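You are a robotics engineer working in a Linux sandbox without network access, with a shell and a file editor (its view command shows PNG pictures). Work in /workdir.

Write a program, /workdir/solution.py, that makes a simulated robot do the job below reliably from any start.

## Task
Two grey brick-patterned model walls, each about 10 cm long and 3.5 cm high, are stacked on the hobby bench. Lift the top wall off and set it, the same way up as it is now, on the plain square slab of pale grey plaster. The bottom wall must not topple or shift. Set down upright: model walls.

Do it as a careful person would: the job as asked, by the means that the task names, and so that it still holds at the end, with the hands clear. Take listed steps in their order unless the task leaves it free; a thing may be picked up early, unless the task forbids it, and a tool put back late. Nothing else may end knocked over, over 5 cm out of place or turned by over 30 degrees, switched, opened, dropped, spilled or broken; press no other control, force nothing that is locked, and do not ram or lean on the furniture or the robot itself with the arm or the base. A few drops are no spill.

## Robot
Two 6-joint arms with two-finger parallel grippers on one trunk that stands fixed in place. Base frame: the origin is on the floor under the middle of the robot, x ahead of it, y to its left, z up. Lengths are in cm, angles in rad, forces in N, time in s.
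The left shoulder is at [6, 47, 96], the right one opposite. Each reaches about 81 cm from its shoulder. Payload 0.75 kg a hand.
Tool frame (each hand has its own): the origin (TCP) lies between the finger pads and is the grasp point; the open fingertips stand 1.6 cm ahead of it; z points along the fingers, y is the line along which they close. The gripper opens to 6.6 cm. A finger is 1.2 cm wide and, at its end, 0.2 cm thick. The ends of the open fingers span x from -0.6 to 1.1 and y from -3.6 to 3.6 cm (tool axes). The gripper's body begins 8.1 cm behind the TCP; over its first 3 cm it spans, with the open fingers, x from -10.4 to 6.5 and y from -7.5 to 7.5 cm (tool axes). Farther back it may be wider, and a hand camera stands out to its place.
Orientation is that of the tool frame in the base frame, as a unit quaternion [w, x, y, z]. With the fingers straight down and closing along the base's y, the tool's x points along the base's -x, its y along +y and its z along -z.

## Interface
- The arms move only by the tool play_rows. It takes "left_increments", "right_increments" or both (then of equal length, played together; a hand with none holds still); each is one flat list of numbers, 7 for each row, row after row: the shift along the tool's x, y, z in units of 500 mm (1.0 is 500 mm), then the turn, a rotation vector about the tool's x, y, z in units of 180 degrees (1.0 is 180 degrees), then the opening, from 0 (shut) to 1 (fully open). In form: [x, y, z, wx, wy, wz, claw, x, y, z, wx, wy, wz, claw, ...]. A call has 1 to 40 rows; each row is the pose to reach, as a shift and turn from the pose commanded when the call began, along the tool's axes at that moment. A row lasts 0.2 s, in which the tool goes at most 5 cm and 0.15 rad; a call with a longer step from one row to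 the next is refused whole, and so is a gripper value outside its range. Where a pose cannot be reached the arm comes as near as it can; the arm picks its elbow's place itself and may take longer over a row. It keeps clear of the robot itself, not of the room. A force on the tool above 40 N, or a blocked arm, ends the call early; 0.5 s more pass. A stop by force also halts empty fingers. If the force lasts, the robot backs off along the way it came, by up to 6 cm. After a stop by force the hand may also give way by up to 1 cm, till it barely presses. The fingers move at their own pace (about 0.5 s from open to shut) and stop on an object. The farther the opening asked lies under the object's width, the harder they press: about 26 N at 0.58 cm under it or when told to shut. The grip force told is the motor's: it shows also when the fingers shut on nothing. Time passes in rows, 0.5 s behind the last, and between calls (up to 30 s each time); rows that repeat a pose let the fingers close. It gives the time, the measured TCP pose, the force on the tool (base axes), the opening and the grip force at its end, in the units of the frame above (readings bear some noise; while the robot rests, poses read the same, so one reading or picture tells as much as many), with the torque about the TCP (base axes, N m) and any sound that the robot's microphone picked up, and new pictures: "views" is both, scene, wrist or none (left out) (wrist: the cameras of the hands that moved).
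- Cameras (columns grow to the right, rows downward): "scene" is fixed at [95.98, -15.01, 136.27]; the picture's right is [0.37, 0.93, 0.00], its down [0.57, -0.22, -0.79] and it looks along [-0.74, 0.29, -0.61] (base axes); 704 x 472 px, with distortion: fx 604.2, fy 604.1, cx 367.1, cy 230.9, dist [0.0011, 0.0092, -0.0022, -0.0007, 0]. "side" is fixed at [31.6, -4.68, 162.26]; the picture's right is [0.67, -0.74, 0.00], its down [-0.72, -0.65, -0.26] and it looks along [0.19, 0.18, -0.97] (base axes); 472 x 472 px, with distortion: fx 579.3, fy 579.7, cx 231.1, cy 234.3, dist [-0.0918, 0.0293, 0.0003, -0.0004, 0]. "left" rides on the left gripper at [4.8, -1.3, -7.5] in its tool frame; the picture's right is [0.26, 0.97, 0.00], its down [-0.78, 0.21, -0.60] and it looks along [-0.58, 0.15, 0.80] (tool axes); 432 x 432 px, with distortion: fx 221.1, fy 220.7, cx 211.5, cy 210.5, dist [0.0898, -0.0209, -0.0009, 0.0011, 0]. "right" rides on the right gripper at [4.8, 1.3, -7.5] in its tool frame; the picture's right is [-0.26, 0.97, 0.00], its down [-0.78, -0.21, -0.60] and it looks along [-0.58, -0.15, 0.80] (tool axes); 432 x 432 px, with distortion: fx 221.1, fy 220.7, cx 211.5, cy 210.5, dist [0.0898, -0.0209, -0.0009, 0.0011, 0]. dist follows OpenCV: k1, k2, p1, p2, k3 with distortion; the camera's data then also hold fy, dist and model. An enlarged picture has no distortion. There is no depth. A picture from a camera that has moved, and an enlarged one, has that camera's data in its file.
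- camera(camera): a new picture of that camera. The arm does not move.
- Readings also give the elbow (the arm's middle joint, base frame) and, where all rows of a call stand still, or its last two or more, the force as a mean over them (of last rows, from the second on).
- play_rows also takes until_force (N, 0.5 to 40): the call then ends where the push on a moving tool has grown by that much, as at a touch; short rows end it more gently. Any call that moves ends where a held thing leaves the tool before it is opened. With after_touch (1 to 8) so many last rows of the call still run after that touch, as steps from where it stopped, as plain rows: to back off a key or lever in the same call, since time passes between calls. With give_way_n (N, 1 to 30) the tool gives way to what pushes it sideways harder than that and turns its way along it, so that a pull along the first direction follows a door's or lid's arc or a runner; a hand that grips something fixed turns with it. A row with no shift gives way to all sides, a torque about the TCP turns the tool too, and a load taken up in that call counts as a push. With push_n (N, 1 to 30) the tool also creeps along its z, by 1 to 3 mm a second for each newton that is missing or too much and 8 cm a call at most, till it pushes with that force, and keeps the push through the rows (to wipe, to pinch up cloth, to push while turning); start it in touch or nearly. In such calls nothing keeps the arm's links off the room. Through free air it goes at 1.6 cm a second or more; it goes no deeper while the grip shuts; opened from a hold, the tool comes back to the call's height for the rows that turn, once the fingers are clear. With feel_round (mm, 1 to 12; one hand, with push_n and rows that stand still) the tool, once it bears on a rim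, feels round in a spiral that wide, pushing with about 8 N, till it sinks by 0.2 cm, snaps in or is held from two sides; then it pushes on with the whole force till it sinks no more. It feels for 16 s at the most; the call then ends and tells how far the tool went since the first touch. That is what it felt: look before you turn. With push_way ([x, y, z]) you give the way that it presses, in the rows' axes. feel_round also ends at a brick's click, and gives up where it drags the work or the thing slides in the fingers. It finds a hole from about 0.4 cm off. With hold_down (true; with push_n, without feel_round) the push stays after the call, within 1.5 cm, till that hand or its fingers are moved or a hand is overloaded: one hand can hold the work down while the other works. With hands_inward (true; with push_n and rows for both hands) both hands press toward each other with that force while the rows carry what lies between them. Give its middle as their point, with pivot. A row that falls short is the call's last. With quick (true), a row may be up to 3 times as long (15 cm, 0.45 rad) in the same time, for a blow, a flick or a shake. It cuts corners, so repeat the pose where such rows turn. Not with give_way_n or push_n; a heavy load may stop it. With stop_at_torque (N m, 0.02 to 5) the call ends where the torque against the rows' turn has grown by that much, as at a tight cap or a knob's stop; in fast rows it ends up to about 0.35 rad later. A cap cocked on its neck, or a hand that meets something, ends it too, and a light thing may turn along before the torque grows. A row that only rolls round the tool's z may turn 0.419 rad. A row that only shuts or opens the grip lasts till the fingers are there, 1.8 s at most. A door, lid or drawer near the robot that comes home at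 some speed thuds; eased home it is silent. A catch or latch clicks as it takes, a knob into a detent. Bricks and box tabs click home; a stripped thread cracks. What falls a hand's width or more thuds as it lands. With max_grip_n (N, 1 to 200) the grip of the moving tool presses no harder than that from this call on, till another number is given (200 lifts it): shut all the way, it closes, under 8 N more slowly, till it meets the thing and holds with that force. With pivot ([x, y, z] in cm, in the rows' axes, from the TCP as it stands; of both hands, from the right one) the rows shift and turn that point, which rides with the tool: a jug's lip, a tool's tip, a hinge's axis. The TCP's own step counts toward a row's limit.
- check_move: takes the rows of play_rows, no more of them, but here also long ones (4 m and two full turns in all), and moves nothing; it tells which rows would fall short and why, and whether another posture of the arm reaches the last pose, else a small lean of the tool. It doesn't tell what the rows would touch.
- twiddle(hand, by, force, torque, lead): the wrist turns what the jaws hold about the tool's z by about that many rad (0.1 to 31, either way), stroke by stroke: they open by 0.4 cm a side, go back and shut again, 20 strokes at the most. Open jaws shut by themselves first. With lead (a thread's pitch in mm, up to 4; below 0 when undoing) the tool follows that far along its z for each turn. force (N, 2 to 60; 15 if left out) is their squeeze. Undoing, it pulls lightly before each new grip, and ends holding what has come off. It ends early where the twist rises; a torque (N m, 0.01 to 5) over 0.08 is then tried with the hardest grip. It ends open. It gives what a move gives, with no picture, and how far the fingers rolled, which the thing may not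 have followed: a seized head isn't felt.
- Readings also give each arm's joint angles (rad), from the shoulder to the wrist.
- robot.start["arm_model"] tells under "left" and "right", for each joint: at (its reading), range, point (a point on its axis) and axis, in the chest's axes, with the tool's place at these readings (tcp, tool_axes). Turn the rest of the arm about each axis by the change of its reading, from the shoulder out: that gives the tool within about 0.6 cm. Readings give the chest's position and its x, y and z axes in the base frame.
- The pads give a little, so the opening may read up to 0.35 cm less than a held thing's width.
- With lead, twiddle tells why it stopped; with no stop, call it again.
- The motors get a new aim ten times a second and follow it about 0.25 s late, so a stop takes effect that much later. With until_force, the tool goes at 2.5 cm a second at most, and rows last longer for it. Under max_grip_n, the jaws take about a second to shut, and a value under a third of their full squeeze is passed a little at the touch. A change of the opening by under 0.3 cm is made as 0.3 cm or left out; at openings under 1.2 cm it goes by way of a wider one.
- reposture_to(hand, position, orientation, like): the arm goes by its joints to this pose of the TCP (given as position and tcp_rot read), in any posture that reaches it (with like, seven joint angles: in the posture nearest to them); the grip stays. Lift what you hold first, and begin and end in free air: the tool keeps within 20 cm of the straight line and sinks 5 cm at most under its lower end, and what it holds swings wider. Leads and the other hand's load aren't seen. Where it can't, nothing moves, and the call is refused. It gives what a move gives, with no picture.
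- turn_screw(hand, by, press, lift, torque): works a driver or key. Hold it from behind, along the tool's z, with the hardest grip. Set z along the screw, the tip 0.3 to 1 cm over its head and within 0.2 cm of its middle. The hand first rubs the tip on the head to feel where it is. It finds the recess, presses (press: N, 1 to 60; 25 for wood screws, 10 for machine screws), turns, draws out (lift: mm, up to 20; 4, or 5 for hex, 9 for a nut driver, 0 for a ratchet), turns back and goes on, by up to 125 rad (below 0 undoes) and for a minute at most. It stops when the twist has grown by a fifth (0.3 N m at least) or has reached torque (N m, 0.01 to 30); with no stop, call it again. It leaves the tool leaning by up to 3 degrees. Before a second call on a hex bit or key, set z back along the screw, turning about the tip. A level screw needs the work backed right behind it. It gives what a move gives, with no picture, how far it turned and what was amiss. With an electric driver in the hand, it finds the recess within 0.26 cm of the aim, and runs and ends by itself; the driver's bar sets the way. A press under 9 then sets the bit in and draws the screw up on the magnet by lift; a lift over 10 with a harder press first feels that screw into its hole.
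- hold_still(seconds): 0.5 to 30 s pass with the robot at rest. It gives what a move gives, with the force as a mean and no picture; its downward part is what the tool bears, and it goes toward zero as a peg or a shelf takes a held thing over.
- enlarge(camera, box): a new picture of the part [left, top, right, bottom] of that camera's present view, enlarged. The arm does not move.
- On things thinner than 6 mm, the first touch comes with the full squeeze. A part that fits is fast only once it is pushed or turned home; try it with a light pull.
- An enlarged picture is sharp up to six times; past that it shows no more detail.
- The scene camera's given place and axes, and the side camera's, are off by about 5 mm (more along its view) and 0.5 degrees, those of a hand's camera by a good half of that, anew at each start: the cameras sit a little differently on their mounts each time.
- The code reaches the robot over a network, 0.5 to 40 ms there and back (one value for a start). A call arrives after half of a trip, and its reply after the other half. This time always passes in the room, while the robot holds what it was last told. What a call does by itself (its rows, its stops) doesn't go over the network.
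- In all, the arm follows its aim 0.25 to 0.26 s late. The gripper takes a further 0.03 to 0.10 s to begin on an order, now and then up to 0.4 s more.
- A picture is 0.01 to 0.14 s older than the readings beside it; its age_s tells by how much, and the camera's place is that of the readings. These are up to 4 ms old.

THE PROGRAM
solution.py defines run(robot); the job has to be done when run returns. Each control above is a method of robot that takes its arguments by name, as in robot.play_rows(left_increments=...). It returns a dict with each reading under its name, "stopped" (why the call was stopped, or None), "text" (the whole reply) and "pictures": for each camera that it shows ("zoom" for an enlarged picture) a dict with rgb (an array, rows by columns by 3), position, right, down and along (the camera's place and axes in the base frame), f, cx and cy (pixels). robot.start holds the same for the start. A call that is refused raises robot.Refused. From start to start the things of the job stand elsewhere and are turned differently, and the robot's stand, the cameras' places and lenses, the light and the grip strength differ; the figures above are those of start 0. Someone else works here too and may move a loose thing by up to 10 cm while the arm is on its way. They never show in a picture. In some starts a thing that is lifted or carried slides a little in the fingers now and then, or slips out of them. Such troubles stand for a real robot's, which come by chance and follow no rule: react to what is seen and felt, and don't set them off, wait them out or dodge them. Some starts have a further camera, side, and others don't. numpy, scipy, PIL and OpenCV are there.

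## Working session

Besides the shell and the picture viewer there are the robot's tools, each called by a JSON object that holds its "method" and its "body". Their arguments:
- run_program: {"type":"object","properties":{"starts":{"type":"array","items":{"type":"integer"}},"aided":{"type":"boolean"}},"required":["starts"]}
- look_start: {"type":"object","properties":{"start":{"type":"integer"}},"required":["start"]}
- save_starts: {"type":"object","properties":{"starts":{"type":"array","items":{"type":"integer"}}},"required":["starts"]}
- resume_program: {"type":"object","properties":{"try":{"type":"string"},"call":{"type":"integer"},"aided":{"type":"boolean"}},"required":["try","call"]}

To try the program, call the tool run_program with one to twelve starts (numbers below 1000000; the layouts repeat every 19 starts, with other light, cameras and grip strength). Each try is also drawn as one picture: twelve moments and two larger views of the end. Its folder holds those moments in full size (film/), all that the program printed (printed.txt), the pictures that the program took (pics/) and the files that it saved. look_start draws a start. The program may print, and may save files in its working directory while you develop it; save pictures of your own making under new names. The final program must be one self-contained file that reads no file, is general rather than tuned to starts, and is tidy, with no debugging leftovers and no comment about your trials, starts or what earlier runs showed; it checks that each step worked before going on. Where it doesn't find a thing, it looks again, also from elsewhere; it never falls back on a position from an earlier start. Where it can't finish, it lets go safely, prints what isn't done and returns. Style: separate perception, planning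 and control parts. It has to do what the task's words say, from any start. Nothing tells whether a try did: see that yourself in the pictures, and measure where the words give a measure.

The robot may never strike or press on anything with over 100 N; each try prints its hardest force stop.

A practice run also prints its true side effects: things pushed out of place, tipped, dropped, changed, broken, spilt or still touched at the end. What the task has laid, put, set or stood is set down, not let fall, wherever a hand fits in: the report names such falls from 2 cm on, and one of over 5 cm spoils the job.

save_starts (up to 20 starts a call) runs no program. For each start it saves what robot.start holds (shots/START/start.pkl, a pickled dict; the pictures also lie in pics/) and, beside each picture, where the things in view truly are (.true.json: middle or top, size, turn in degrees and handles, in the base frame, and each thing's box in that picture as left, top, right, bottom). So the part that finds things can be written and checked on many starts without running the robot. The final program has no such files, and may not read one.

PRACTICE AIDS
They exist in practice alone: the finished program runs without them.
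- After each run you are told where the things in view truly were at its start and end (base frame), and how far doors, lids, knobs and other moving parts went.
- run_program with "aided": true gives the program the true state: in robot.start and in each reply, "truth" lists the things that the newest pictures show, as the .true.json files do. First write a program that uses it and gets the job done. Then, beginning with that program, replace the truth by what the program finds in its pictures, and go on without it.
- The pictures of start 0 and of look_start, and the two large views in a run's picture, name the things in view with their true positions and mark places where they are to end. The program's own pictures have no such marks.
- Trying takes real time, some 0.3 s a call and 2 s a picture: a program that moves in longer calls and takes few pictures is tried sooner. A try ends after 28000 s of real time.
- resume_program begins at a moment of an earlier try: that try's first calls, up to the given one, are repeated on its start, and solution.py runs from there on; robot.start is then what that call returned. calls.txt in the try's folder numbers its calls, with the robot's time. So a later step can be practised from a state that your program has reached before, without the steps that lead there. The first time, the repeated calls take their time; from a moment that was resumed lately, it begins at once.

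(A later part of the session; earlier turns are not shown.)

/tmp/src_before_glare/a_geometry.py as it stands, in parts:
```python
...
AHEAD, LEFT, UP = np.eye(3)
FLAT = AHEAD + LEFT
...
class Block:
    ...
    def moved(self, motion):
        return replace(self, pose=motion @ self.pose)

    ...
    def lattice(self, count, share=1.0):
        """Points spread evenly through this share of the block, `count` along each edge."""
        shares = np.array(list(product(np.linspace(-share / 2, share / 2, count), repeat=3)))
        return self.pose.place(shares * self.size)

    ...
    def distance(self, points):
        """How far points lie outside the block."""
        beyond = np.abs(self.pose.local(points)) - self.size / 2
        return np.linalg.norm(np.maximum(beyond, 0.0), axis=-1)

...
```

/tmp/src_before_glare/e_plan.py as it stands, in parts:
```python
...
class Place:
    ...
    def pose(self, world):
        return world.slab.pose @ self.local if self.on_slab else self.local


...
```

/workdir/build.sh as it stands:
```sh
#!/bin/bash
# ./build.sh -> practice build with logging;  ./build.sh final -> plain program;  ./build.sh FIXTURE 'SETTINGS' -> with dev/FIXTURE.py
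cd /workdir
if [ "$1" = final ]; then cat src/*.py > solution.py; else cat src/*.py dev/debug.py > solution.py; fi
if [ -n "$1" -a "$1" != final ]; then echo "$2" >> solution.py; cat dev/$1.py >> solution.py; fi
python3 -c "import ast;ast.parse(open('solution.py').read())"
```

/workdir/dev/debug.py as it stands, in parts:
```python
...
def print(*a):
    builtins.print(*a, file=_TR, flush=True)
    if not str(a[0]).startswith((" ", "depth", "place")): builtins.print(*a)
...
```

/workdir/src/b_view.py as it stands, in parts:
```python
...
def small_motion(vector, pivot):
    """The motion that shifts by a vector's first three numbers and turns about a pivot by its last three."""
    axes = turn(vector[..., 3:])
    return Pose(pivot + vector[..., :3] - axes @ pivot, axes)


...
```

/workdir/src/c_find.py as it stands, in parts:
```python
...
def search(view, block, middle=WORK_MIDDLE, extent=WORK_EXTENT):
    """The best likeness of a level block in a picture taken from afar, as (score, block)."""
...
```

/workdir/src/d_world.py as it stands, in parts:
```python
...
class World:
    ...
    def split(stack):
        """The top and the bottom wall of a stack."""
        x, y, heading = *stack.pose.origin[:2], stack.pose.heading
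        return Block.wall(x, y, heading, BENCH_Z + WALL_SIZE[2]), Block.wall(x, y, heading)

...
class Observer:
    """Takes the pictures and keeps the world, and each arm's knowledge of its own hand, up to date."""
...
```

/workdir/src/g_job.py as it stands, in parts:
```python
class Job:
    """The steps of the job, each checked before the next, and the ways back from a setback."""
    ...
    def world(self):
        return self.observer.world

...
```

{"method": "run_program", "body": {"starts": [100,101,106,13,304,28,365,26,323,372,317,391]}}

```text
start 100: the program ran to its end; ended at 102 s after 55 calls; force stops 0; side effects: none; picture: runs/027_start100/film.png
truly, at the start (base frame, cm): model wall middle [67.2, 15.0, 85.4], turned -90.0 degrees; plaster model base middle [58.6, -2.8, 80.9], turned 174.0 degrees; model wall middle [67.2, 15.0, 81.8], turned -90.0 degrees
truly, at the end (base frame, cm): model wall middle [59.0, -2.5, 83.6], turned -65.0 degrees; plaster model base middle [58.6, -2.8, 80.9], turned 174.0 degrees; model wall middle [67.2, 15.0, 81.8], turned -89.0 degrees
leg: left span 2.2 tilt 60 off 0.7 skew 15 | slid 0.4 cm 5 deg
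Setback: the wall is not where it should be.
fallen 1.03 (array([59.21, -2.59, 83.6 ]), array([-0., -0.,  1.]))
top side: like 0.83 z [ 0. -0.  1.] rolls 0
The top wall stands on the slab.

start 101: the program ran to its end; ended at 120 s after 84 calls; force stops 0; side effects: none; picture: runs/027_start101/film.png
truly, at the start (base frame, cm): model wall middle [53.9, 15.0, 85.4], turned -90.0 degrees; plaster model base middle [55.9, -15.6, 80.9], turned 87.0 degrees; model wall middle [53.9, 15.0, 81.8], turned -90.0 degrees
truly, at the end (base frame, cm): model wall middle [56.0, -15.7, 83.6], turned -110.0 degrees; plaster model base middle [55.9, -15.6, 80.9], turned 87.0 degrees; model wall middle [53.9, 15.0, 81.8], turned -90.0 degrees
leg: left span 2.2 tilt 36 off -0.0 skew 0 | slid 0.2 cm 1 deg
leg: right span 2.2 tilt 45 off -0.0 skew -6 | slid 0.1 cm 2 deg
The top wall stands on the slab.

start 106: the program ran to its end; ended at 67 s after 44 calls; force stops 0; side effects: none; picture: runs/027_start106/film.png
truly, at the start (base frame, cm): model wall middle [58.0, 23.7, 85.4], turned -90.0 degrees; plaster model base middle [59.8, 1.5, 80.9], turned 155.0 degrees; model wall middle [58.0, 23.7, 81.8], turned -90.0 degrees; dice tower middle [57.5, 74.5, 88.5], turned 0.0 degrees; nickel middle [52.9, 93.5, 80.5], turned 111.0 degrees; quarter middle [56.5, 92.9, 80.5], turned 19.0 degrees; dime middle [54.3, 97.9, 80.5], turned 44.0 degrees; coin dish middle [55.5, 98.5, 80.6], turned -90.0 degrees; arcade token middle [58.1, 96.3, 80.5], turned -48.0 degrees
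truly, at the end (base frame, cm): model wall middle [60.0, 1.2, 83.6], turned -40.0 degrees; plaster model base middle [59.8, 1.5, 80.9], turned 155.0 degrees; model wall middle [57.9, 23.7, 81.8], turned -90.0 degrees
leg: left span 2.2 tilt 45 off -0.0 skew 0 | slid 0.7 cm 2 deg
The top wall stands on the slab.

start 13: the program ran to its end; ended at 70 s after 46 calls; force stops 0; side effects: none; picture: runs/027_start13/film.png
truly, at the start (base frame, cm): model wall middle [58.0, 5.0, 85.4], turned -90.0 degrees; plaster model base middle [60.7, -20.2, 80.9], turned 114.0 degrees; model wall middle [58.0, 5.0, 81.8], turned -90.0 degrees; dice tower middle [57.5, 84.5, 88.5], turned 0.0 degrees; nickel middle [52.9, 103.5, 80.5], turned 111.0 degrees; game cartridge middle [70.8, 90.0, 84.2], turned -90.0 degrees
truly, at the end (base frame, cm): model wall middle [60.8, -20.2, 83.6], turned -116.0 degrees; plaster model base middle [60.7, -20.2, 80.9], turned 114.0 degrees; model wall middle [58.0, 5.0, 81.8], turned -92.0 degrees
leg: right span 2.2 tilt 60 off 0.7 skew -15 | slid 0.2 cm 2 deg
The top wall stands on the slab.

start 304: the program ran to its end; ended at 61 s after 44 calls; force stops 0; side effects: none; picture: runs/027_start304/film.png
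truly, at the start (base frame, cm): model wall middle [54.7, 15.0, 85.4], turned -90.0 degrees; plaster model base middle [54.9, 0.8, 80.9], turned -88.0 degrees; model wall middle [54.7, 15.0, 81.8], turned -90.0 degrees
truly, at the end (base frame, cm): model wall middle [55.0, 0.9, 83.6], turned -51.0 degrees; plaster model base middle [54.9, 0.8, 80.9], turned -88.0 degrees; model wall middle [54.7, 15.0, 81.8], turned -90.0 degrees
leg: left span 2.2 tilt 39 off -0.0 skew 0 | slid 1.2 cm 4 deg
The top wall stands on the slab.

start 28: the program ran to its end; ended at 111 s after 82 calls; force stops 0; side effects: none; picture: runs/027_start28/film.png
truly, at the start (base frame, cm): model wall middle [63.0, 14.8, 85.4], turned -90.0 degrees; plaster model base middle [60.6, -15.4, 80.9], turned 33.0 degrees; model wall middle [63.0, 14.8, 81.8], turned -90.0 degrees
truly, at the end (base frame, cm): model wall middle [60.8, -15.5, 83.6], turned -116.0 degrees; plaster model base middle [60.6, -15.4, 80.9], turned 33.0 degrees; model wall middle [63.0, 14.8, 81.8], turned -90.0 degrees
leg: left span 2.2 tilt 48 off -0.0 skew 6 | slid 0.1 cm 2 deg
leg: right span 2.2 tilt 48 off -0.0 skew -30 | slid 0.3 cm 2 deg
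The top wall stands on the slab.

start 365: the program ran to its end; ended at 126 s after 88 calls; force stops 0; side effects: none; picture: runs/027_start365/film.png
truly, at the start (base frame, cm): model wall middle [58.0, 7.0, 85.4], turned -90.0 degrees; plaster model base middle [65.1, -11.2, 80.9], turned -129.0 degrees; model wall middle [58.0, 7.0, 81.8], turned -90.0 degrees; robot figure middle [80.0, 16.5, 83.0], turned -90.0 degrees
truly, at the end (base frame, cm): model wall middle [65.2, -11.1, 83.6], turned -152.0 degrees; plaster model base middle [65.1, -11.2, 80.9], turned -129.0 degrees; model wall middle [58.0, 7.0, 81.8], turned -90.0 degrees
leg: left span 2.2 tilt 48 off -0.0 skew 0 | slid 0.4 cm 1 deg
leg: right span 2.2 tilt 42 off -0.0 skew -2 | slid 0.1 cm 1 deg
The top wall stands on the slab.

start 26: the program ran to its end; ended at 71 s after 49 calls; force stops 2, the hardest at 40 N; side effects: none; picture: runs/027_start26/film.png
truly, at the start (base frame, cm): model wall middle [58.0, 5.0, 85.4], turned -90.0 degrees; plaster model base middle [63.1, -8.8, 80.9], turned -94.0 degrees; model wall middle [58.0, 5.0, 81.8], turned -90.0 degrees; dice tower middle [57.5, 79.5, 88.5], turned 0.0 degrees; nickel middle [52.9, 98.5, 80.5], turned 111.0 degrees; art brush middle [75.0, -18.5, 80.5], turned -82.0 degrees; die middle [77.5, -8.0, 80.8], turned -50.0 degrees; game cartridge middle [70.8, 85.0, 84.2], turned -90.0 degrees; dime middle [54.3, 102.9, 80.5], turned 44.0 degrees; coin dish middle [55.5, 103.5, 80.6], turned -90.0 degrees; die middle [78.5, -3.0, 80.8], turned -70.0 degrees; die middle [77.5, 2.0, 80.8], turned -90.0 degrees
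truly, at the end (base frame, cm): model wall middle [63.1, -8.9, 83.6], turned -124.0 degrees; plaster model base middle [63.1, -8.8, 80.9], turned -94.0 degrees; model wall middle [58.0, 5.0, 81.8], turned -90.0 degrees
STOP stopped in row 4 (right hand): the force on the tool passed its limit at 40 N (the readings are from after the stop); the commanded pose is now the me slack 1.6 w 2.12
STOP stopped in row 6 (right hand): the force on the tool passed its limit at 40 N (the readings are from after the stop); the commanded pose is now the me slack 2.0 w 2.12
leg: right span 2.2 tilt 60 off 0.7 skew -15 | slid 0.1 cm 2 deg
The top wall stands on the slab.

start 323: the program ran to its end; ended at 59 s after 45 calls; force stops 0; side effects: none; picture: runs/027_start323/film.png
truly, at the start (base frame, cm): model wall middle [54.7, 15.0, 85.4], turned -90.0 degrees; plaster model base middle [54.9, 0.8, 80.9], turned -88.0 degrees; model wall middle [54.7, 15.0, 81.8], turned -90.0 degrees
truly, at the end (base frame, cm): model wall middle [55.0, 0.7, 83.6], turned -55.0 degrees; plaster model base middle [54.9, 0.8, 80.9], turned -88.0 degrees; model wall middle [54.7, 15.0, 81.8], turned -90.0 degrees
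leg: left span 2.2 tilt 39 off -0.0 skew 0 | slid 0.1 cm 1 deg
The top wall stands on the slab.

start 372: the program ran to its end; ended at 66 s after 44 calls; force stops 0; side effects: none; picture: runs/027_start372/film.png
truly, at the start (base frame, cm): model wall middle [58.0, 23.7, 85.4], turned -90.0 degrees; plaster model base middle [59.8, 1.5, 80.9], turned 155.0 degrees; model wall middle [58.0, 23.7, 81.8], turned -90.0 degrees
truly, at the end (base frame, cm): model wall middle [59.9, 1.9, 83.6], turned -44.0 degrees; plaster model base middle [59.8, 1.5, 80.9], turned 155.0 degrees; model wall middle [58.0, 23.7, 81.8], turned -90.0 degrees
leg: left span 2.2 tilt 45 off -0.0 skew 0 | slid 0.1 cm 0 deg
The top wall stands on the slab.

start 317: the program ran to its end; ended at 73 s after 48 calls; force stops 0; side effects: none; picture: runs/027_start317/film.png
truly, at the start (base frame, cm): model wall middle [58.0, 5.0, 85.4], turned -90.0 degrees; plaster model base middle [60.7, -20.2, 80.9], turned 114.0 degrees; model wall middle [58.0, 5.0, 81.8], turned -90.0 degrees; dice tower middle [57.5, 84.5, 88.5], turned 0.0 degrees; game cartridge middle [70.8, 90.0, 84.2], turned -90.0 degrees; quarter middle [56.5, 102.9, 80.5], turned 19.0 degrees; game disc middle [78.2, 73.0, 86.5], turned -90.0 degrees; art brush middle [75.0, -13.5, 80.5], turned -82.0 degrees
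truly, at the end (base frame, cm): model wall middle [60.9, -20.1, 83.6], turned -117.0 degrees; plaster model base middle [60.7, -20.2, 80.9], turned 114.0 degrees; model wall middle [58.0, 5.0, 81.8], turned -91.0 degrees
truly, parts that move: teal gamepad left thumb stick turns from 0 (shut) to 20 (open) degrees: -0 at the start, -0 to -0 on the way, -0 at the end; teal gamepad battery button slides from 0 (shut) to 2 (open) mm: -0 at the start, -0 to -0 on the way, -0 at the end; teal gamepad right thumb stick turns from 0 (shut) to 20 (open) degrees: -0 at the start, -0 to -0 on the way, -0 at the end; orange gamepad left thumb stick turns from 0 (shut) to 20 (open) degrees: -0 at the start, -0 to -0 on the way, -0 at the end; orange gamepad right thumb stick turns from 0 (shut) to 20 (open) degrees: -0 at the start, -0 to -0 on the way, -0 at the end
leg: right span 2.2 tilt 60 off 0.7 skew -15 | slid 0.4 cm 2 deg
The top wall stands on the slab.

start 391: the program ran to its end; ended at 67 s after 46 calls; force stops 0; side effects: none; picture: runs/027_start391/film.png
truly, at the start (base frame, cm): model wall middle [58.0, 23.7, 85.4], turned -90.0 degrees; plaster model base middle [59.8, 1.5, 80.9], turned 156.0 degrees; model wall middle [58.0, 23.7, 81.8], turned -90.0 degrees; rechargeable battery middle [77.4, 33.5, 83.0], turned -90.0 degrees; rechargeable battery middle [77.4, 29.5, 83.0], turned -90.0 degrees; rechargeable battery middle [77.4, 37.5, 83.0], turned -90.0 degrees; rechargeable battery middle [77.4, 41.5, 83.0], turned -90.0 degrees; battery rack middle [79.5, 35.5, 80.9], turned -90.0 degrees; alkaline battery middle [81.6, 33.5, 83.0], turned -90.0 degrees; alkaline battery middle [81.6, 37.5, 83.0], turned -90.0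 degrees
truly, at the end (base frame, cm): model wall middle [59.8, 1.9, 83.6], turned -51.0 degrees; plaster model base middle [59.8, 1.5, 80.9], turned 156.0 degrees; model wall middle [57.9, 23.7, 81.8], turned -90.0 degrees
leg: left span 2.2 tilt 45 off -0.0 skew 0 | slid 1.4 cm 14 deg
The top wall stands on the slab.
```

```bash
cd /workdir && ls runs | cut -d_ -f1 | sort | uniq -c | tail -9; cat dev/drop.py | head -40; cat > dev/moved.py <<'E'

# ---- fixture: the belief is displaced, as if the thing had been moved from there
_fx = {}
def _displace(obs, name):
    w = obs.world; rng = _fx["rng"]
    block = w.slab if name == "slab" else w.target
    others = [w.base, w.wall] if name == "slab" else [w.slab] + [w.base] * (not w.stacked)
    for _ in range(500):
        a, d = rng.uniform(0, 6.28), rng.uniform(3, 10)
        m = small_motion(np.array([d * np.cos(a), d * np.sin(a), 0, 0, 0, rng.uniform(-.3, .3)]), block.pose.origin)
        b = block.moved(m)
        if 52 < b.pose.origin[0] < 66 and abs(b.pose.origin[1]) < 22 and all(o.distance(b.lattice(5) * FLAT + o.pose.origin * UP).min() > 2.5 for o in others): break
    setattr(w, "slab" if name == "slab" else "target", b)
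    for k in list(obs.last_seen):
        if k[1] == name: obs.last_seen[k] = obs.last_seen[k].moved(m)
    print("FIXTURE", name, "believed", b.pose.origin[:2], "instead of", block.pose.origin[:2], "mode", _fx["mode"], "cameras", obs.fixed)
_init = Observer.__init__
def _init2(self, robot, arms):
    _init(self, robot, arms)
    import os, re
    n = int(re.search(r"start(\d+)", os.getcwd()).group(1)) if "start" in os.getcwd() else int(abs(robot.start["left_position"][0]) * 1000)
    _fx.update(rng=np.random.default_rng(n), mode=MODES[n % len(MODES)], done=False, n=0)
    if NO_SIDE: self.fixed = ["scene"]
Observer.__init__ = _init2
_sv = Observer.survey
def _sv2(self, views):
    _sv(self, views)
    if _fx["mode"] in ("stack", "stack-blind", "slab") and not _fx["done"]:
        _fx["done"] = True; _displace(self, _fx["mode"].split("-")[0])
Observer.survey = _sv2
_nm3 = Observer.notice_moves
def _nm4(self):
    if "blind" in _fx["mode"]: return []
    return _nm3(self)
Observer.notice_moves = _nm4
_pp3 = Job.plan_place
def _pp4(self, aside=False):
    if _fx["mode"].startswith("late") and not _fx["done"]:
        _fx["done"] = True; _displace(self.observer, "slab")
    return _pp3(self, aside)
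Job.plan_place = _pp4
_tk = Job.take
def _tk2(self):
    if _fx["mode"] == "relay" and not self.world.stacked and not _fx["done"]:
        _fx["done"] = True; _displace(self.observer, "wall")
    _tk(self)
Job.take = _tk2
E
./build.sh moved 'MODES=["stack","stack-blind","slab","late","late-blind"]; NO_SIDE=True'
```

```text
      1 014
      3 015
      4 016
     12 017
     12 018
     12 019
     12 020
     12 021
     12 027

# ---- test fixture: let the wall go in mid-carry
_carry = Job.carry
_DROPPED = []
def _carry2(self, place):
    if _DROPPED: return _carry(self, place)
    _DROPPED.append(1)
    arm, world = self.arm, self.world
    rng = np.random.default_rng(int(abs(arm.robot.start["pictures"]["scene"]["position"][0]) * 100))
    goal = place.pose(world).shifted(self.HOVER * UP) @ arm.held
    path = carry_path(arm, goal, [world.base, world.slab])
    n = int(len(path) * rng.uniform(*DROP_SHARE))
    arm.follow([arm.joints_for(t) for t in path[:n + 1]])
    roll = rng.choice([-1, 1]) * rng.uniform(*DROP_ROLL)
    w = arm.load.pose; held = arm.held
    arm.glide(Pose(w.origin, w.axes @ about(AHEAD, roll)) @ held)
    arm.grip(FULL_OPENING)
    arm.held = w.inverse() @ arm.tool
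    print("DROP at", w.origin, "heading %.0f roll %.0f" % (np.degrees(w.heading), np.degrees(roll)))
    raise Setback("test drop")
Job.carry = _carry2
```

{"method": "run_program", "body": {"starts": [330,331,332,333,334,335,336,337,338,339,340,341]}}

```text
start 330: the program ran to its end; ended at 97 s after 54 calls; force stops 0; side effects: none; picture: runs/028_start330/film.png
truly, at the start (base frame, cm): model wall middle [58.0, 5.0, 85.4], turned -90.0 degrees; plaster model base middle [63.1, -8.8, 80.9], turned -94.0 degrees; model wall middle [58.0, 5.0, 81.8], turned -90.0 degrees; dice tower middle [57.5, 79.5, 88.5], turned 0.0 degrees; nickel middle [52.9, 98.5, 80.5], turned 111.0 degrees; quarter middle [56.5, 97.9, 80.5], turned 19.0 degrees
truly, at the end (base frame, cm): model wall middle [63.2, -8.7, 83.6], turned -124.0 degrees; plaster model base middle [63.1, -8.8, 80.9], turned -94.0 degrees; model wall middle [57.9, 5.0, 81.8], turned -91.0 degrees
FIXTURE stack believed [56.02 14.76] instead of [57.46  5.89] mode stack cameras ['scene']
Setback: the wall has been moved.
moved ['stack']
Setback: the stack has been moved.
Setback: the wall has been moved.
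leg: right span 2.2 tilt 60 off 0.7 skew -15 | slid 0.8 cm 6 deg
The top wall stands on the slab.

start 331: the program ran to its end; ended at 137 s after 81 calls; force stops 0; side effects: none; picture: runs/028_start331/film.png
truly, at the start (base frame, cm): model wall middle [58.0, 16.1, 85.4], turned -90.0 degrees; plaster model base middle [65.9, -8.0, 80.9], turned 100.0 degrees; model wall middle [58.0, 16.1, 81.8], turned -90.0 degrees; rechargeable battery middle [77.4, 24.5, 83.0], turned -90.0 degrees; rechargeable battery middle [77.4, 28.5, 83.0], turned -90.0 degrees
truly, at the end (base frame, cm): model wall middle [66.1, -8.0, 83.6], turned -138.0 degrees; plaster model base middle [65.9, -8.0, 80.9], turned 100.0 degrees; model wall middle [58.0, 16.1, 81.8], turned -90.0 degrees
FIXTURE stack believed [55.43 20.83] instead of [58.33 16.25] mode stack-blind cameras ['scene']
Setback: the wall has been moved.
leg: left span 2.2 tilt 39 off -0.0 skew 0 | slid 0.8 cm 3 deg
leg: right span 2.2 tilt 48 off -0.0 skew -15 | slid 0.4 cm 2 deg
The top wall stands on the slab.

start 332: the program ran to its end; ended at 113 s after 78 calls; force stops 0; side effects: none; picture: runs/028_start332/film.png
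truly, at the start (base frame, cm): model wall middle [63.0, 14.8, 85.4], turned -90.0 degrees; plaster model base middle [60.6, -15.4, 80.9], turned 33.0 degrees; model wall middle [63.0, 14.8, 81.8], turned -90.0 degrees; dice tower middle [62.5, 74.5, 88.5], turned 0.0 degrees; nickel middle [57.9, 93.5, 80.5], turned 111.0 degrees; quarter middle [61.5, 92.9, 80.5], turned 19.0 degrees
truly, at the end (base frame, cm): model wall middle [60.7, -15.4, 83.6], turned -121.0 degrees; plaster model base middle [60.6, -15.4, 80.9], turned 33.0 degrees; model wall middle [63.0, 14.8, 81.8], turned -90.0 degrees; rechargeable battery middle [82.4, 29.5, 83.0], turned -90.0 degrees; owl figure middle [85.0, 18.0, 82.9], turned -90.0 degrees
FIXTURE slab believed [ 57.69 -19.29] instead of [ 60.39 -15.18] mode slab cameras ['scene']
moved ['slab']
leg: left span 2.2 tilt 48 off -0.0 skew 6 | slid 0.1 cm 2 deg
leg: right span 2.2 tilt 42 off -0.0 skew -24 | slid 0.2 cm 1 deg
The top wall stands on the slab.

start 333: the program ran to its end; ended at 123 s after 80 calls; force stops 0; side effects: none; picture: runs/028_start333/film.png
truly, at the start (base frame, cm): model wall middle [58.0, 12.7, 85.4], turned -90.0 degrees; plaster model base middle [58.1, -12.4, 80.9], turned -3.0 degrees; model wall middle [58.0, 12.7, 81.8], turned -90.0 degrees
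truly, at the end (base frame, cm): model wall middle [58.1, -12.2, 83.6], turned -124.0 degrees; plaster model base middle [58.1, -12.4, 80.9], turned -3.0 degrees; model wall middle [58.0, 12.7, 81.8], turned -90.0 degrees
truly, parts that move: resin curing box door turns from 0 (shut) to 120 (open) degrees: 0 at the start, 0 to 0 on the way, 0 at the end; resin curing box start button slides from 0 (shut) to 3 (open) mm: -0 at the start, -0 to -0 on the way, -0 at the end; orange gamepad left thumb stick turns from 0 (shut) to 20 (open) degrees: -0 at the start, -0 to -0 on the way, -0 at the end; orange gamepad left stick base turns from 0 (shut) to 20 (open) degrees: 0 at the start, 0 to 0 on the way, 0 at the end
FIXTURE slab believed [ 60.54 -19.91] instead of [ 58.95 -13.02] mode late cameras ['scene']
moved ['slab']
leg: left span 2.2 tilt 45 off -0.0 skew 0 | slid 0.6 cm 5 deg
leg: right span 2.2 tilt 42 off -0.0 skew -15 | slid 0.1 cm 2 deg
The top wall stands on the slab.

start 334: the program ran to its end; ended at 70 s after 40 calls; force stops 0; side effects: none; picture: runs/028_start334/film.png
truly, at the start (base frame, cm): model wall middle [58.0, 23.7, 85.4], turned -90.0 degrees; plaster model base middle [59.8, 1.5, 80.9], turned 156.0 degrees; model wall middle [58.0, 23.7, 81.8], turned -90.0 degrees; rechargeable battery middle [77.4, 37.5, 83.0], turned -90.0 degrees; rechargeable battery middle [77.4, 41.5, 83.0], turned -90.0 degrees; rechargeable battery middle [77.4, 33.5, 83.0], turned -90.0 degrees; rechargeable battery middle [77.4, 29.5, 83.0], turned -90.0 degrees; battery rack middle [79.5, 35.5, 80.9], turned -90.0 degrees; alkaline battery middle [81.6, 37.5, 83.0], turned -90.0 degrees; alkaline battery middle [81.6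, 41.5, 83.0], turned -90.0 degrees; alkaline battery middle [81.6, 33.5, 83.0], turned -90.0 degrees; bench sponge middle [80.0, 49.5, 81.6]; dice tower middle [57.5, 74.5, 88.5], turned 0.0 degrees; game disc middle [78.2, 63.0, 86.5], turned -90.0 degrees; owl figure middle [80.0, 18.0, 82.9], turned -90.0 degrees
truly, at the end (base frame, cm): model wall middle [59.9, 1.4, 83.6], turned -44.0 degrees; plaster model base middle [59.8, 1.5, 80.9], turned 156.0 degrees; model wall middle [58.0, 23.7, 81.8], turned -90.0 degrees
FIXTURE slab believed [54.67  4.73] instead of [60.14  2.76] mode late-blind cameras ['scene']
leg: left span 2.2 tilt 45 off -0.0 skew 0 | slid 0.1 cm 1 deg
The top wall stands on the slab.

start 335: the program ran to its end; ended at 79 s after 50 calls; force stops 0; side effects: none; picture: runs/028_start335/film.png
truly, at the start (base frame, cm): model wall middle [58.0, 3.4, 85.4], turned -90.0 degrees; plaster model base middle [64.2, -19.3, 80.9], turned 21.0 degrees; model wall middle [58.0, 3.4, 81.8], turned -90.0 degrees; dice tower middle [57.5, 79.5, 88.5], turned 0.0 degrees; game cartridge middle [70.8, 85.0, 84.2], turned -90.0 degrees; coin dish middle [55.5, 103.5, 80.6], turned -90.0 degrees; game disc middle [78.2, 68.0, 86.5], turned -90.0 degrees; art brush middle [75.0, -18.5, 80.5], turned -82.0 degrees
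truly, at the end (base frame, cm): model wall middle [63.8, -19.2, 83.6], turned -128.0 degrees; plaster model base middle [64.2, -19.3, 80.9], turned 21.0 degrees; model wall middle [58.0, 3.4, 81.8], turned -91.0 degrees
truly, parts that move: teal gamepad left thumb stick turns from 0 (shut) to 20 (open) degrees: -0 at the start, -0 to -0 on the way, -0 at the end; teal gamepad right thumb stick turns from 0 (shut) to 20 (open) degrees: -0 at the start, -0 to -0 on the way, -0 at the end; orange gamepad left thumb stick turns from 0 (shut) to 20 (open) degrees: -0 at the start, -0 to -0 on the way, -0 at the end
FIXTURE stack believed [56.1   9.24] instead of [59.02  3.71] mode stack cameras ['scene']
moved ['stack']
Setback: the stack has been moved.
leg: right span 2.2 tilt 60 off 0.7 skew -12 | slid 1.5 cm 2 deg
The top wall stands on the slab.

start 336: the program ran to its end; ended at 93 s after 51 calls; force stops 0; side effects: none; picture: runs/028_start336/film.png
truly, at the start (base frame, cm): model wall middle [58.0, 5.0, 85.4], turned -90.0 degrees; plaster model base middle [60.7, -20.2, 80.9], turned 114.0 degrees; model wall middle [58.0, 5.0, 81.8], turned -90.0 degrees; dice tower middle [57.5, 84.5, 88.5], turned 0.0 degrees
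truly, at the end (base frame, cm): model wall middle [60.9, -20.0, 83.6], turned -119.0 degrees; plaster model base middle [60.7, -20.2, 80.9], turned 114.0 degrees; model wall middle [58.0, 5.0, 81.8], turned -91.0 degrees
truly, parts that move: teal gamepad left thumb stick turns from 0 (shut) to 20 (open) degrees: -0 at the start, -0 to -0 on the way, -0 at the end; teal gamepad right thumb stick turns from 0 (shut) to 20 (open) degrees: -0 at the start, -0 to -0 on the way, -0 at the end; orange gamepad left thumb stick turns from 0 (shut) to 20 (open) degrees: -0 at the start, -0 to -0 on the way, -0 at the end; orange gamepad right thumb stick turns from 0 (shut) to 20 (open) degrees: -0 at the start, -0 to -0 on the way, -0 at the end
FIXTURE stack believed [62.17  3.89] instead of [57.19  5.72] mode stack-blind cameras ['scene']
Setback: the wall is not where it should be.
leg: right span 2.2 tilt 60 off 0.7 skew -15 | slid 0.3 cm 3 deg
The top wall stands on the slab.

start 337: the program ran to its end; ended at 76 s after 48 calls; force stops 0; side effects: none; picture: runs/028_start337/film.png
truly, at the start (base frame, cm): model wall middle [53.9, 10.0, 85.4], turned -90.0 degrees; plaster model base middle [58.6, -10.6, 80.9], turned -23.0 degrees; model wall middle [53.9, 10.0, 81.8], turned -90.0 degrees; rechargeable battery middle [77.4, 29.5, 83.0], turned -90.0 degrees
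truly, at the end (base frame, cm): model wall middle [58.9, -10.5, 83.6], turned -117.0 degrees; plaster model base middle [58.6, -10.6, 80.9], turned -23.0 degrees; model wall middle [53.9, 10.0, 81.8], turned -90.0 degrees
truly, parts that move: resin curing box start button slides from 0 (shut) to 3 (open) mm: -0 at the start, -0 to -0 on the way, -0 at the end
FIXTURE slab believed [ 62.47 -10.76] instead of [ 57.51 -11.67] mode slab cameras ['scene']
moved ['slab']
leg: right span 2.2 tilt 60 off 0.7 skew -12 | slid 0.4 cm 6 deg
The top wall stands on the slab.

start 338: the program ran to its end; ended at 185 s after 152 calls; force stops 0; side effects: none; picture: runs/028_start338/film.png
truly, at the start (base frame, cm): model wall middle [58.0, 12.8, 85.4], turned -90.0 degrees; plaster model base middle [55.4, 0.0, 80.9], turned 177.0 degrees; model wall middle [58.0, 12.8, 81.8], turned -90.0 degrees
truly, at the end (base frame, cm): model wall middle [55.4, -0.9, 83.6], turned -20.0 degrees; plaster model base middle [55.4, 0.0, 80.9], turned 177.0 degrees; model wall middle [58.0, 12.8, 81.8], turned -90.0 degrees
FIXTURE slab believed [ 55.73 -10.27] instead of [55.64 -0.6 ] mode late cameras ['scene']
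Setback: the wall is not borne at the height that it should be.
Setback: the slab is not where it should be.
Setback: the wall is not borne at the height that it should be.
Setback: the wall is not borne at the height that it should be.
Setback: the wall is not borne at the height that it should be.
Setback: the wall is not borne at the height that it should be.
Setback: the wall is not borne at the height that it should be.
Setback: the wall is not borne at the height that it should be.
Setback: the wall is not borne at the height that it should be.
Setback: the wall is not borne at the height that it should be.
Setback: the wall is not borne at the height that it should be.
Setback: the wall is not borne at the height that it should be.
Setback: the wall is not borne at the height that it should be.
Setback: the wall is not borne at the height that it should be.
Not done: the top wall does not stand on the slab, since there were too many setbacks.

start 339: the program ran to its end; ended at 127 s after 76 calls; force stops 0; side effects: none; picture: runs/028_start339/film.png
truly, at the start (base frame, cm): model wall middle [63.1, 10.0, 85.4], turned -90.0 degrees; plaster model base middle [64.7, -19.4, 80.9], turned -159.0 degrees; model wall middle [63.1, 10.0, 81.8], turned -90.0 degrees; dice tower middle [57.5, 74.5, 88.5], turned 0.0 degrees; nickel middle [52.9, 93.5, 80.5], turned 111.0 degrees; quarter middle [56.5, 92.9, 80.5], turned 19.0 degrees; dime middle [54.3, 97.9, 80.5], turned 44.0 degrees; arcade token middle [58.1, 96.3, 80.5], turned -48.0 degrees; coin dish middle [55.5, 98.5, 80.6], turned -90.0 degrees; quarter middle [52.7, 100.9, 80.5], turned -23.0 degrees; game cartridge middle [70.8, 80.0, 84.2], turned -90.0 degrees; arcade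 token middle [56.9, 100.1, 80.5], turned -115.0 degrees; quarter middle [53.3, 104.3, 80.5], turned -90.0 degrees; art brush middle [75.0, -23.5, 80.5], turned -82.0 degrees; game cartridge middle [75.3, 80.0, 84.2], turned -90.0 degrees; arcade token middle [57.5, 103.5, 80.5], turned 178.0 degrees
truly, at the end (base frame, cm): model wall middle [64.9, -19.4, 83.6], turned -130.0 degrees; plaster model base middle [64.7, -19.4, 80.9], turned -159.0 degrees; model wall middle [63.1, 10.0, 81.8], turned -88.0 degrees
FIXTURE slab believed [ 62.65 -10.21] instead of [ 65.11 -19.2 ] mode late-blind cameras ['scene']
leg: left span 2.2 tilt 51 off -0.0 skew 12 | slid 0.4 cm 3 deg
leg: right span 2.2 tilt 45 off -0.0 skew -12 | slid 0.3 cm 1 deg
The top wall stands on the slab.

start 340: the program ran to its end; ended at 133 s after 85 calls; force stops 0; side effects: none; picture: runs/028_start340/film.png
truly, at the start (base frame, cm): model wall middle [58.0, 14.9, 85.4], turned -90.0 degrees; plaster model base middle [64.3, -12.9, 80.9], turned -18.0 degrees; model wall middle [58.0, 14.9, 81.8], turned -90.0 degrees; dice tower middle [57.5, 69.5, 88.5], turned 0.0 degrees; nickel middle [52.9, 88.5, 80.5], turned 111.0 degrees; quarter middle [56.5, 87.9, 80.5], turned 19.0 degrees; dime middle [54.3, 92.9, 80.5], turned 44.0 degrees; quarter middle [52.7, 95.9, 80.5], turned -23.0 degrees; coin dish middle [55.5, 93.5, 80.6], turned -90.0 degrees; arcade token middle [58.1, 91.3, 80.5], turned -48.0 degrees; arcade token middle [56.9, 95.1, 80.5], turned -115.0 degrees; quarter middle [53.3, 99.3, 80.5], turned -90.0 degrees; arcade token middle [57.5, 98.5, 80.5], turned 178.0 degrees; game cartridge middle [70.8, 75.0, 84.2], turned -90.0 degrees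; die middle [77.5, -18.0, 80.8], turned -50.0 degrees; art brush middle [75.0, -28.5, 80.5], turned -82.0 degrees
truly, at the end (base frame, cm): model wall middle [64.5, -12.8, 83.6], turned -131.0 degrees; plaster model base middle [64.3, -12.9, 80.9], turned -18.0 degrees; model wall middle [58.0, 14.9, 81.8], turned -90.0 degrees; rechargeable battery middle [77.4, 24.5, 83.0], turned -90.0 degrees; rechargeable battery middle [77.4, 28.5, 83.0], turned -90.0 degrees; owl figure middle [80.0, 13.0, 82.9], turned -90.0 degrees; rechargeable battery middle [77.4, 32.5, 83.0], turned -90.0 degrees; robot figure middle [80.0, 6.5, 83.0], turned -90.0 degrees; rechargeable battery middle [77.4, 36.5, 83.0], turned -90.0 degrees; alkaline battery middle [81.6, 28.5, 83.0], turned -90.0 degrees; battery rack middle [79.5, 30.5, 80.9], turned -90.0 degrees; print tray middle [80.0, 6.5, 80.6], turned -90.0 degrees; alkaline battery middle [81.6, 32.5, 83.0], turned -90.0 degrees; golem figure middle [80.0, 0.0, 82.6], turned -90.0 degrees
FIXTURE stack believed [61.06  8.72] instead of [57.8  14.84] mode stack cameras ['scene']
Setback: the wall has been moved.
leg: left span 2.2 tilt 39 off -0.0 skew 0 | slid 0.3 cm 2 deg
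leg: right span 2.2 tilt 42 off -0.0 skew -15 | slid 0.1 cm 1 deg
The top wall stands on the slab.

start 341: the program ran to its end; ended at 73 s after 45 calls; force stops 0; side effects: none; picture: runs/028_start341/film.png
truly, at the start (base frame, cm): model wall middle [53.7, 10.0, 85.4], turned -90.0 degrees; plaster model base middle [60.4, -13.8, 80.9], turned -164.0 degrees; model wall middle [53.7, 10.0, 81.8], turned -90.0 degrees; dice tower middle [57.5, 74.5, 88.5], turned 0.0 degrees; nickel middle [52.9, 93.5, 80.5], turned 111.0 degrees; quarter middle [56.5, 92.9, 80.5], turned 19.0 degrees; dime middle [54.3, 97.9, 80.5], turned 44.0 degrees; arcade token middle [58.1, 96.3, 80.5], turned -48.0 degrees; coin dish middle [55.5, 98.5, 80.6], turned -90.0 degrees; quarter middle [52.7, 100.9, 80.5], turned -23.0 degrees; game cartridge middle [70.8, 80.0, 84.2], turned -90.0 degrees
truly, at the end (base frame, cm): model wall middle [60.7, -13.6, 83.6], turned -123.0 degrees; plaster model base middle [60.4, -13.8, 80.9], turned -164.0 degrees; model wall middle [53.6, 10.0, 81.8], turned -93.0 degrees
FIXTURE stack believed [56.81  8.4 ] instead of [53.76 10.1 ] mode stack-blind cameras ['scene']
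leg: right span 2.2 tilt 60 off 0.7 skew -12 | slid 0.9 cm 5 deg
The top wall stands on the slab.
```

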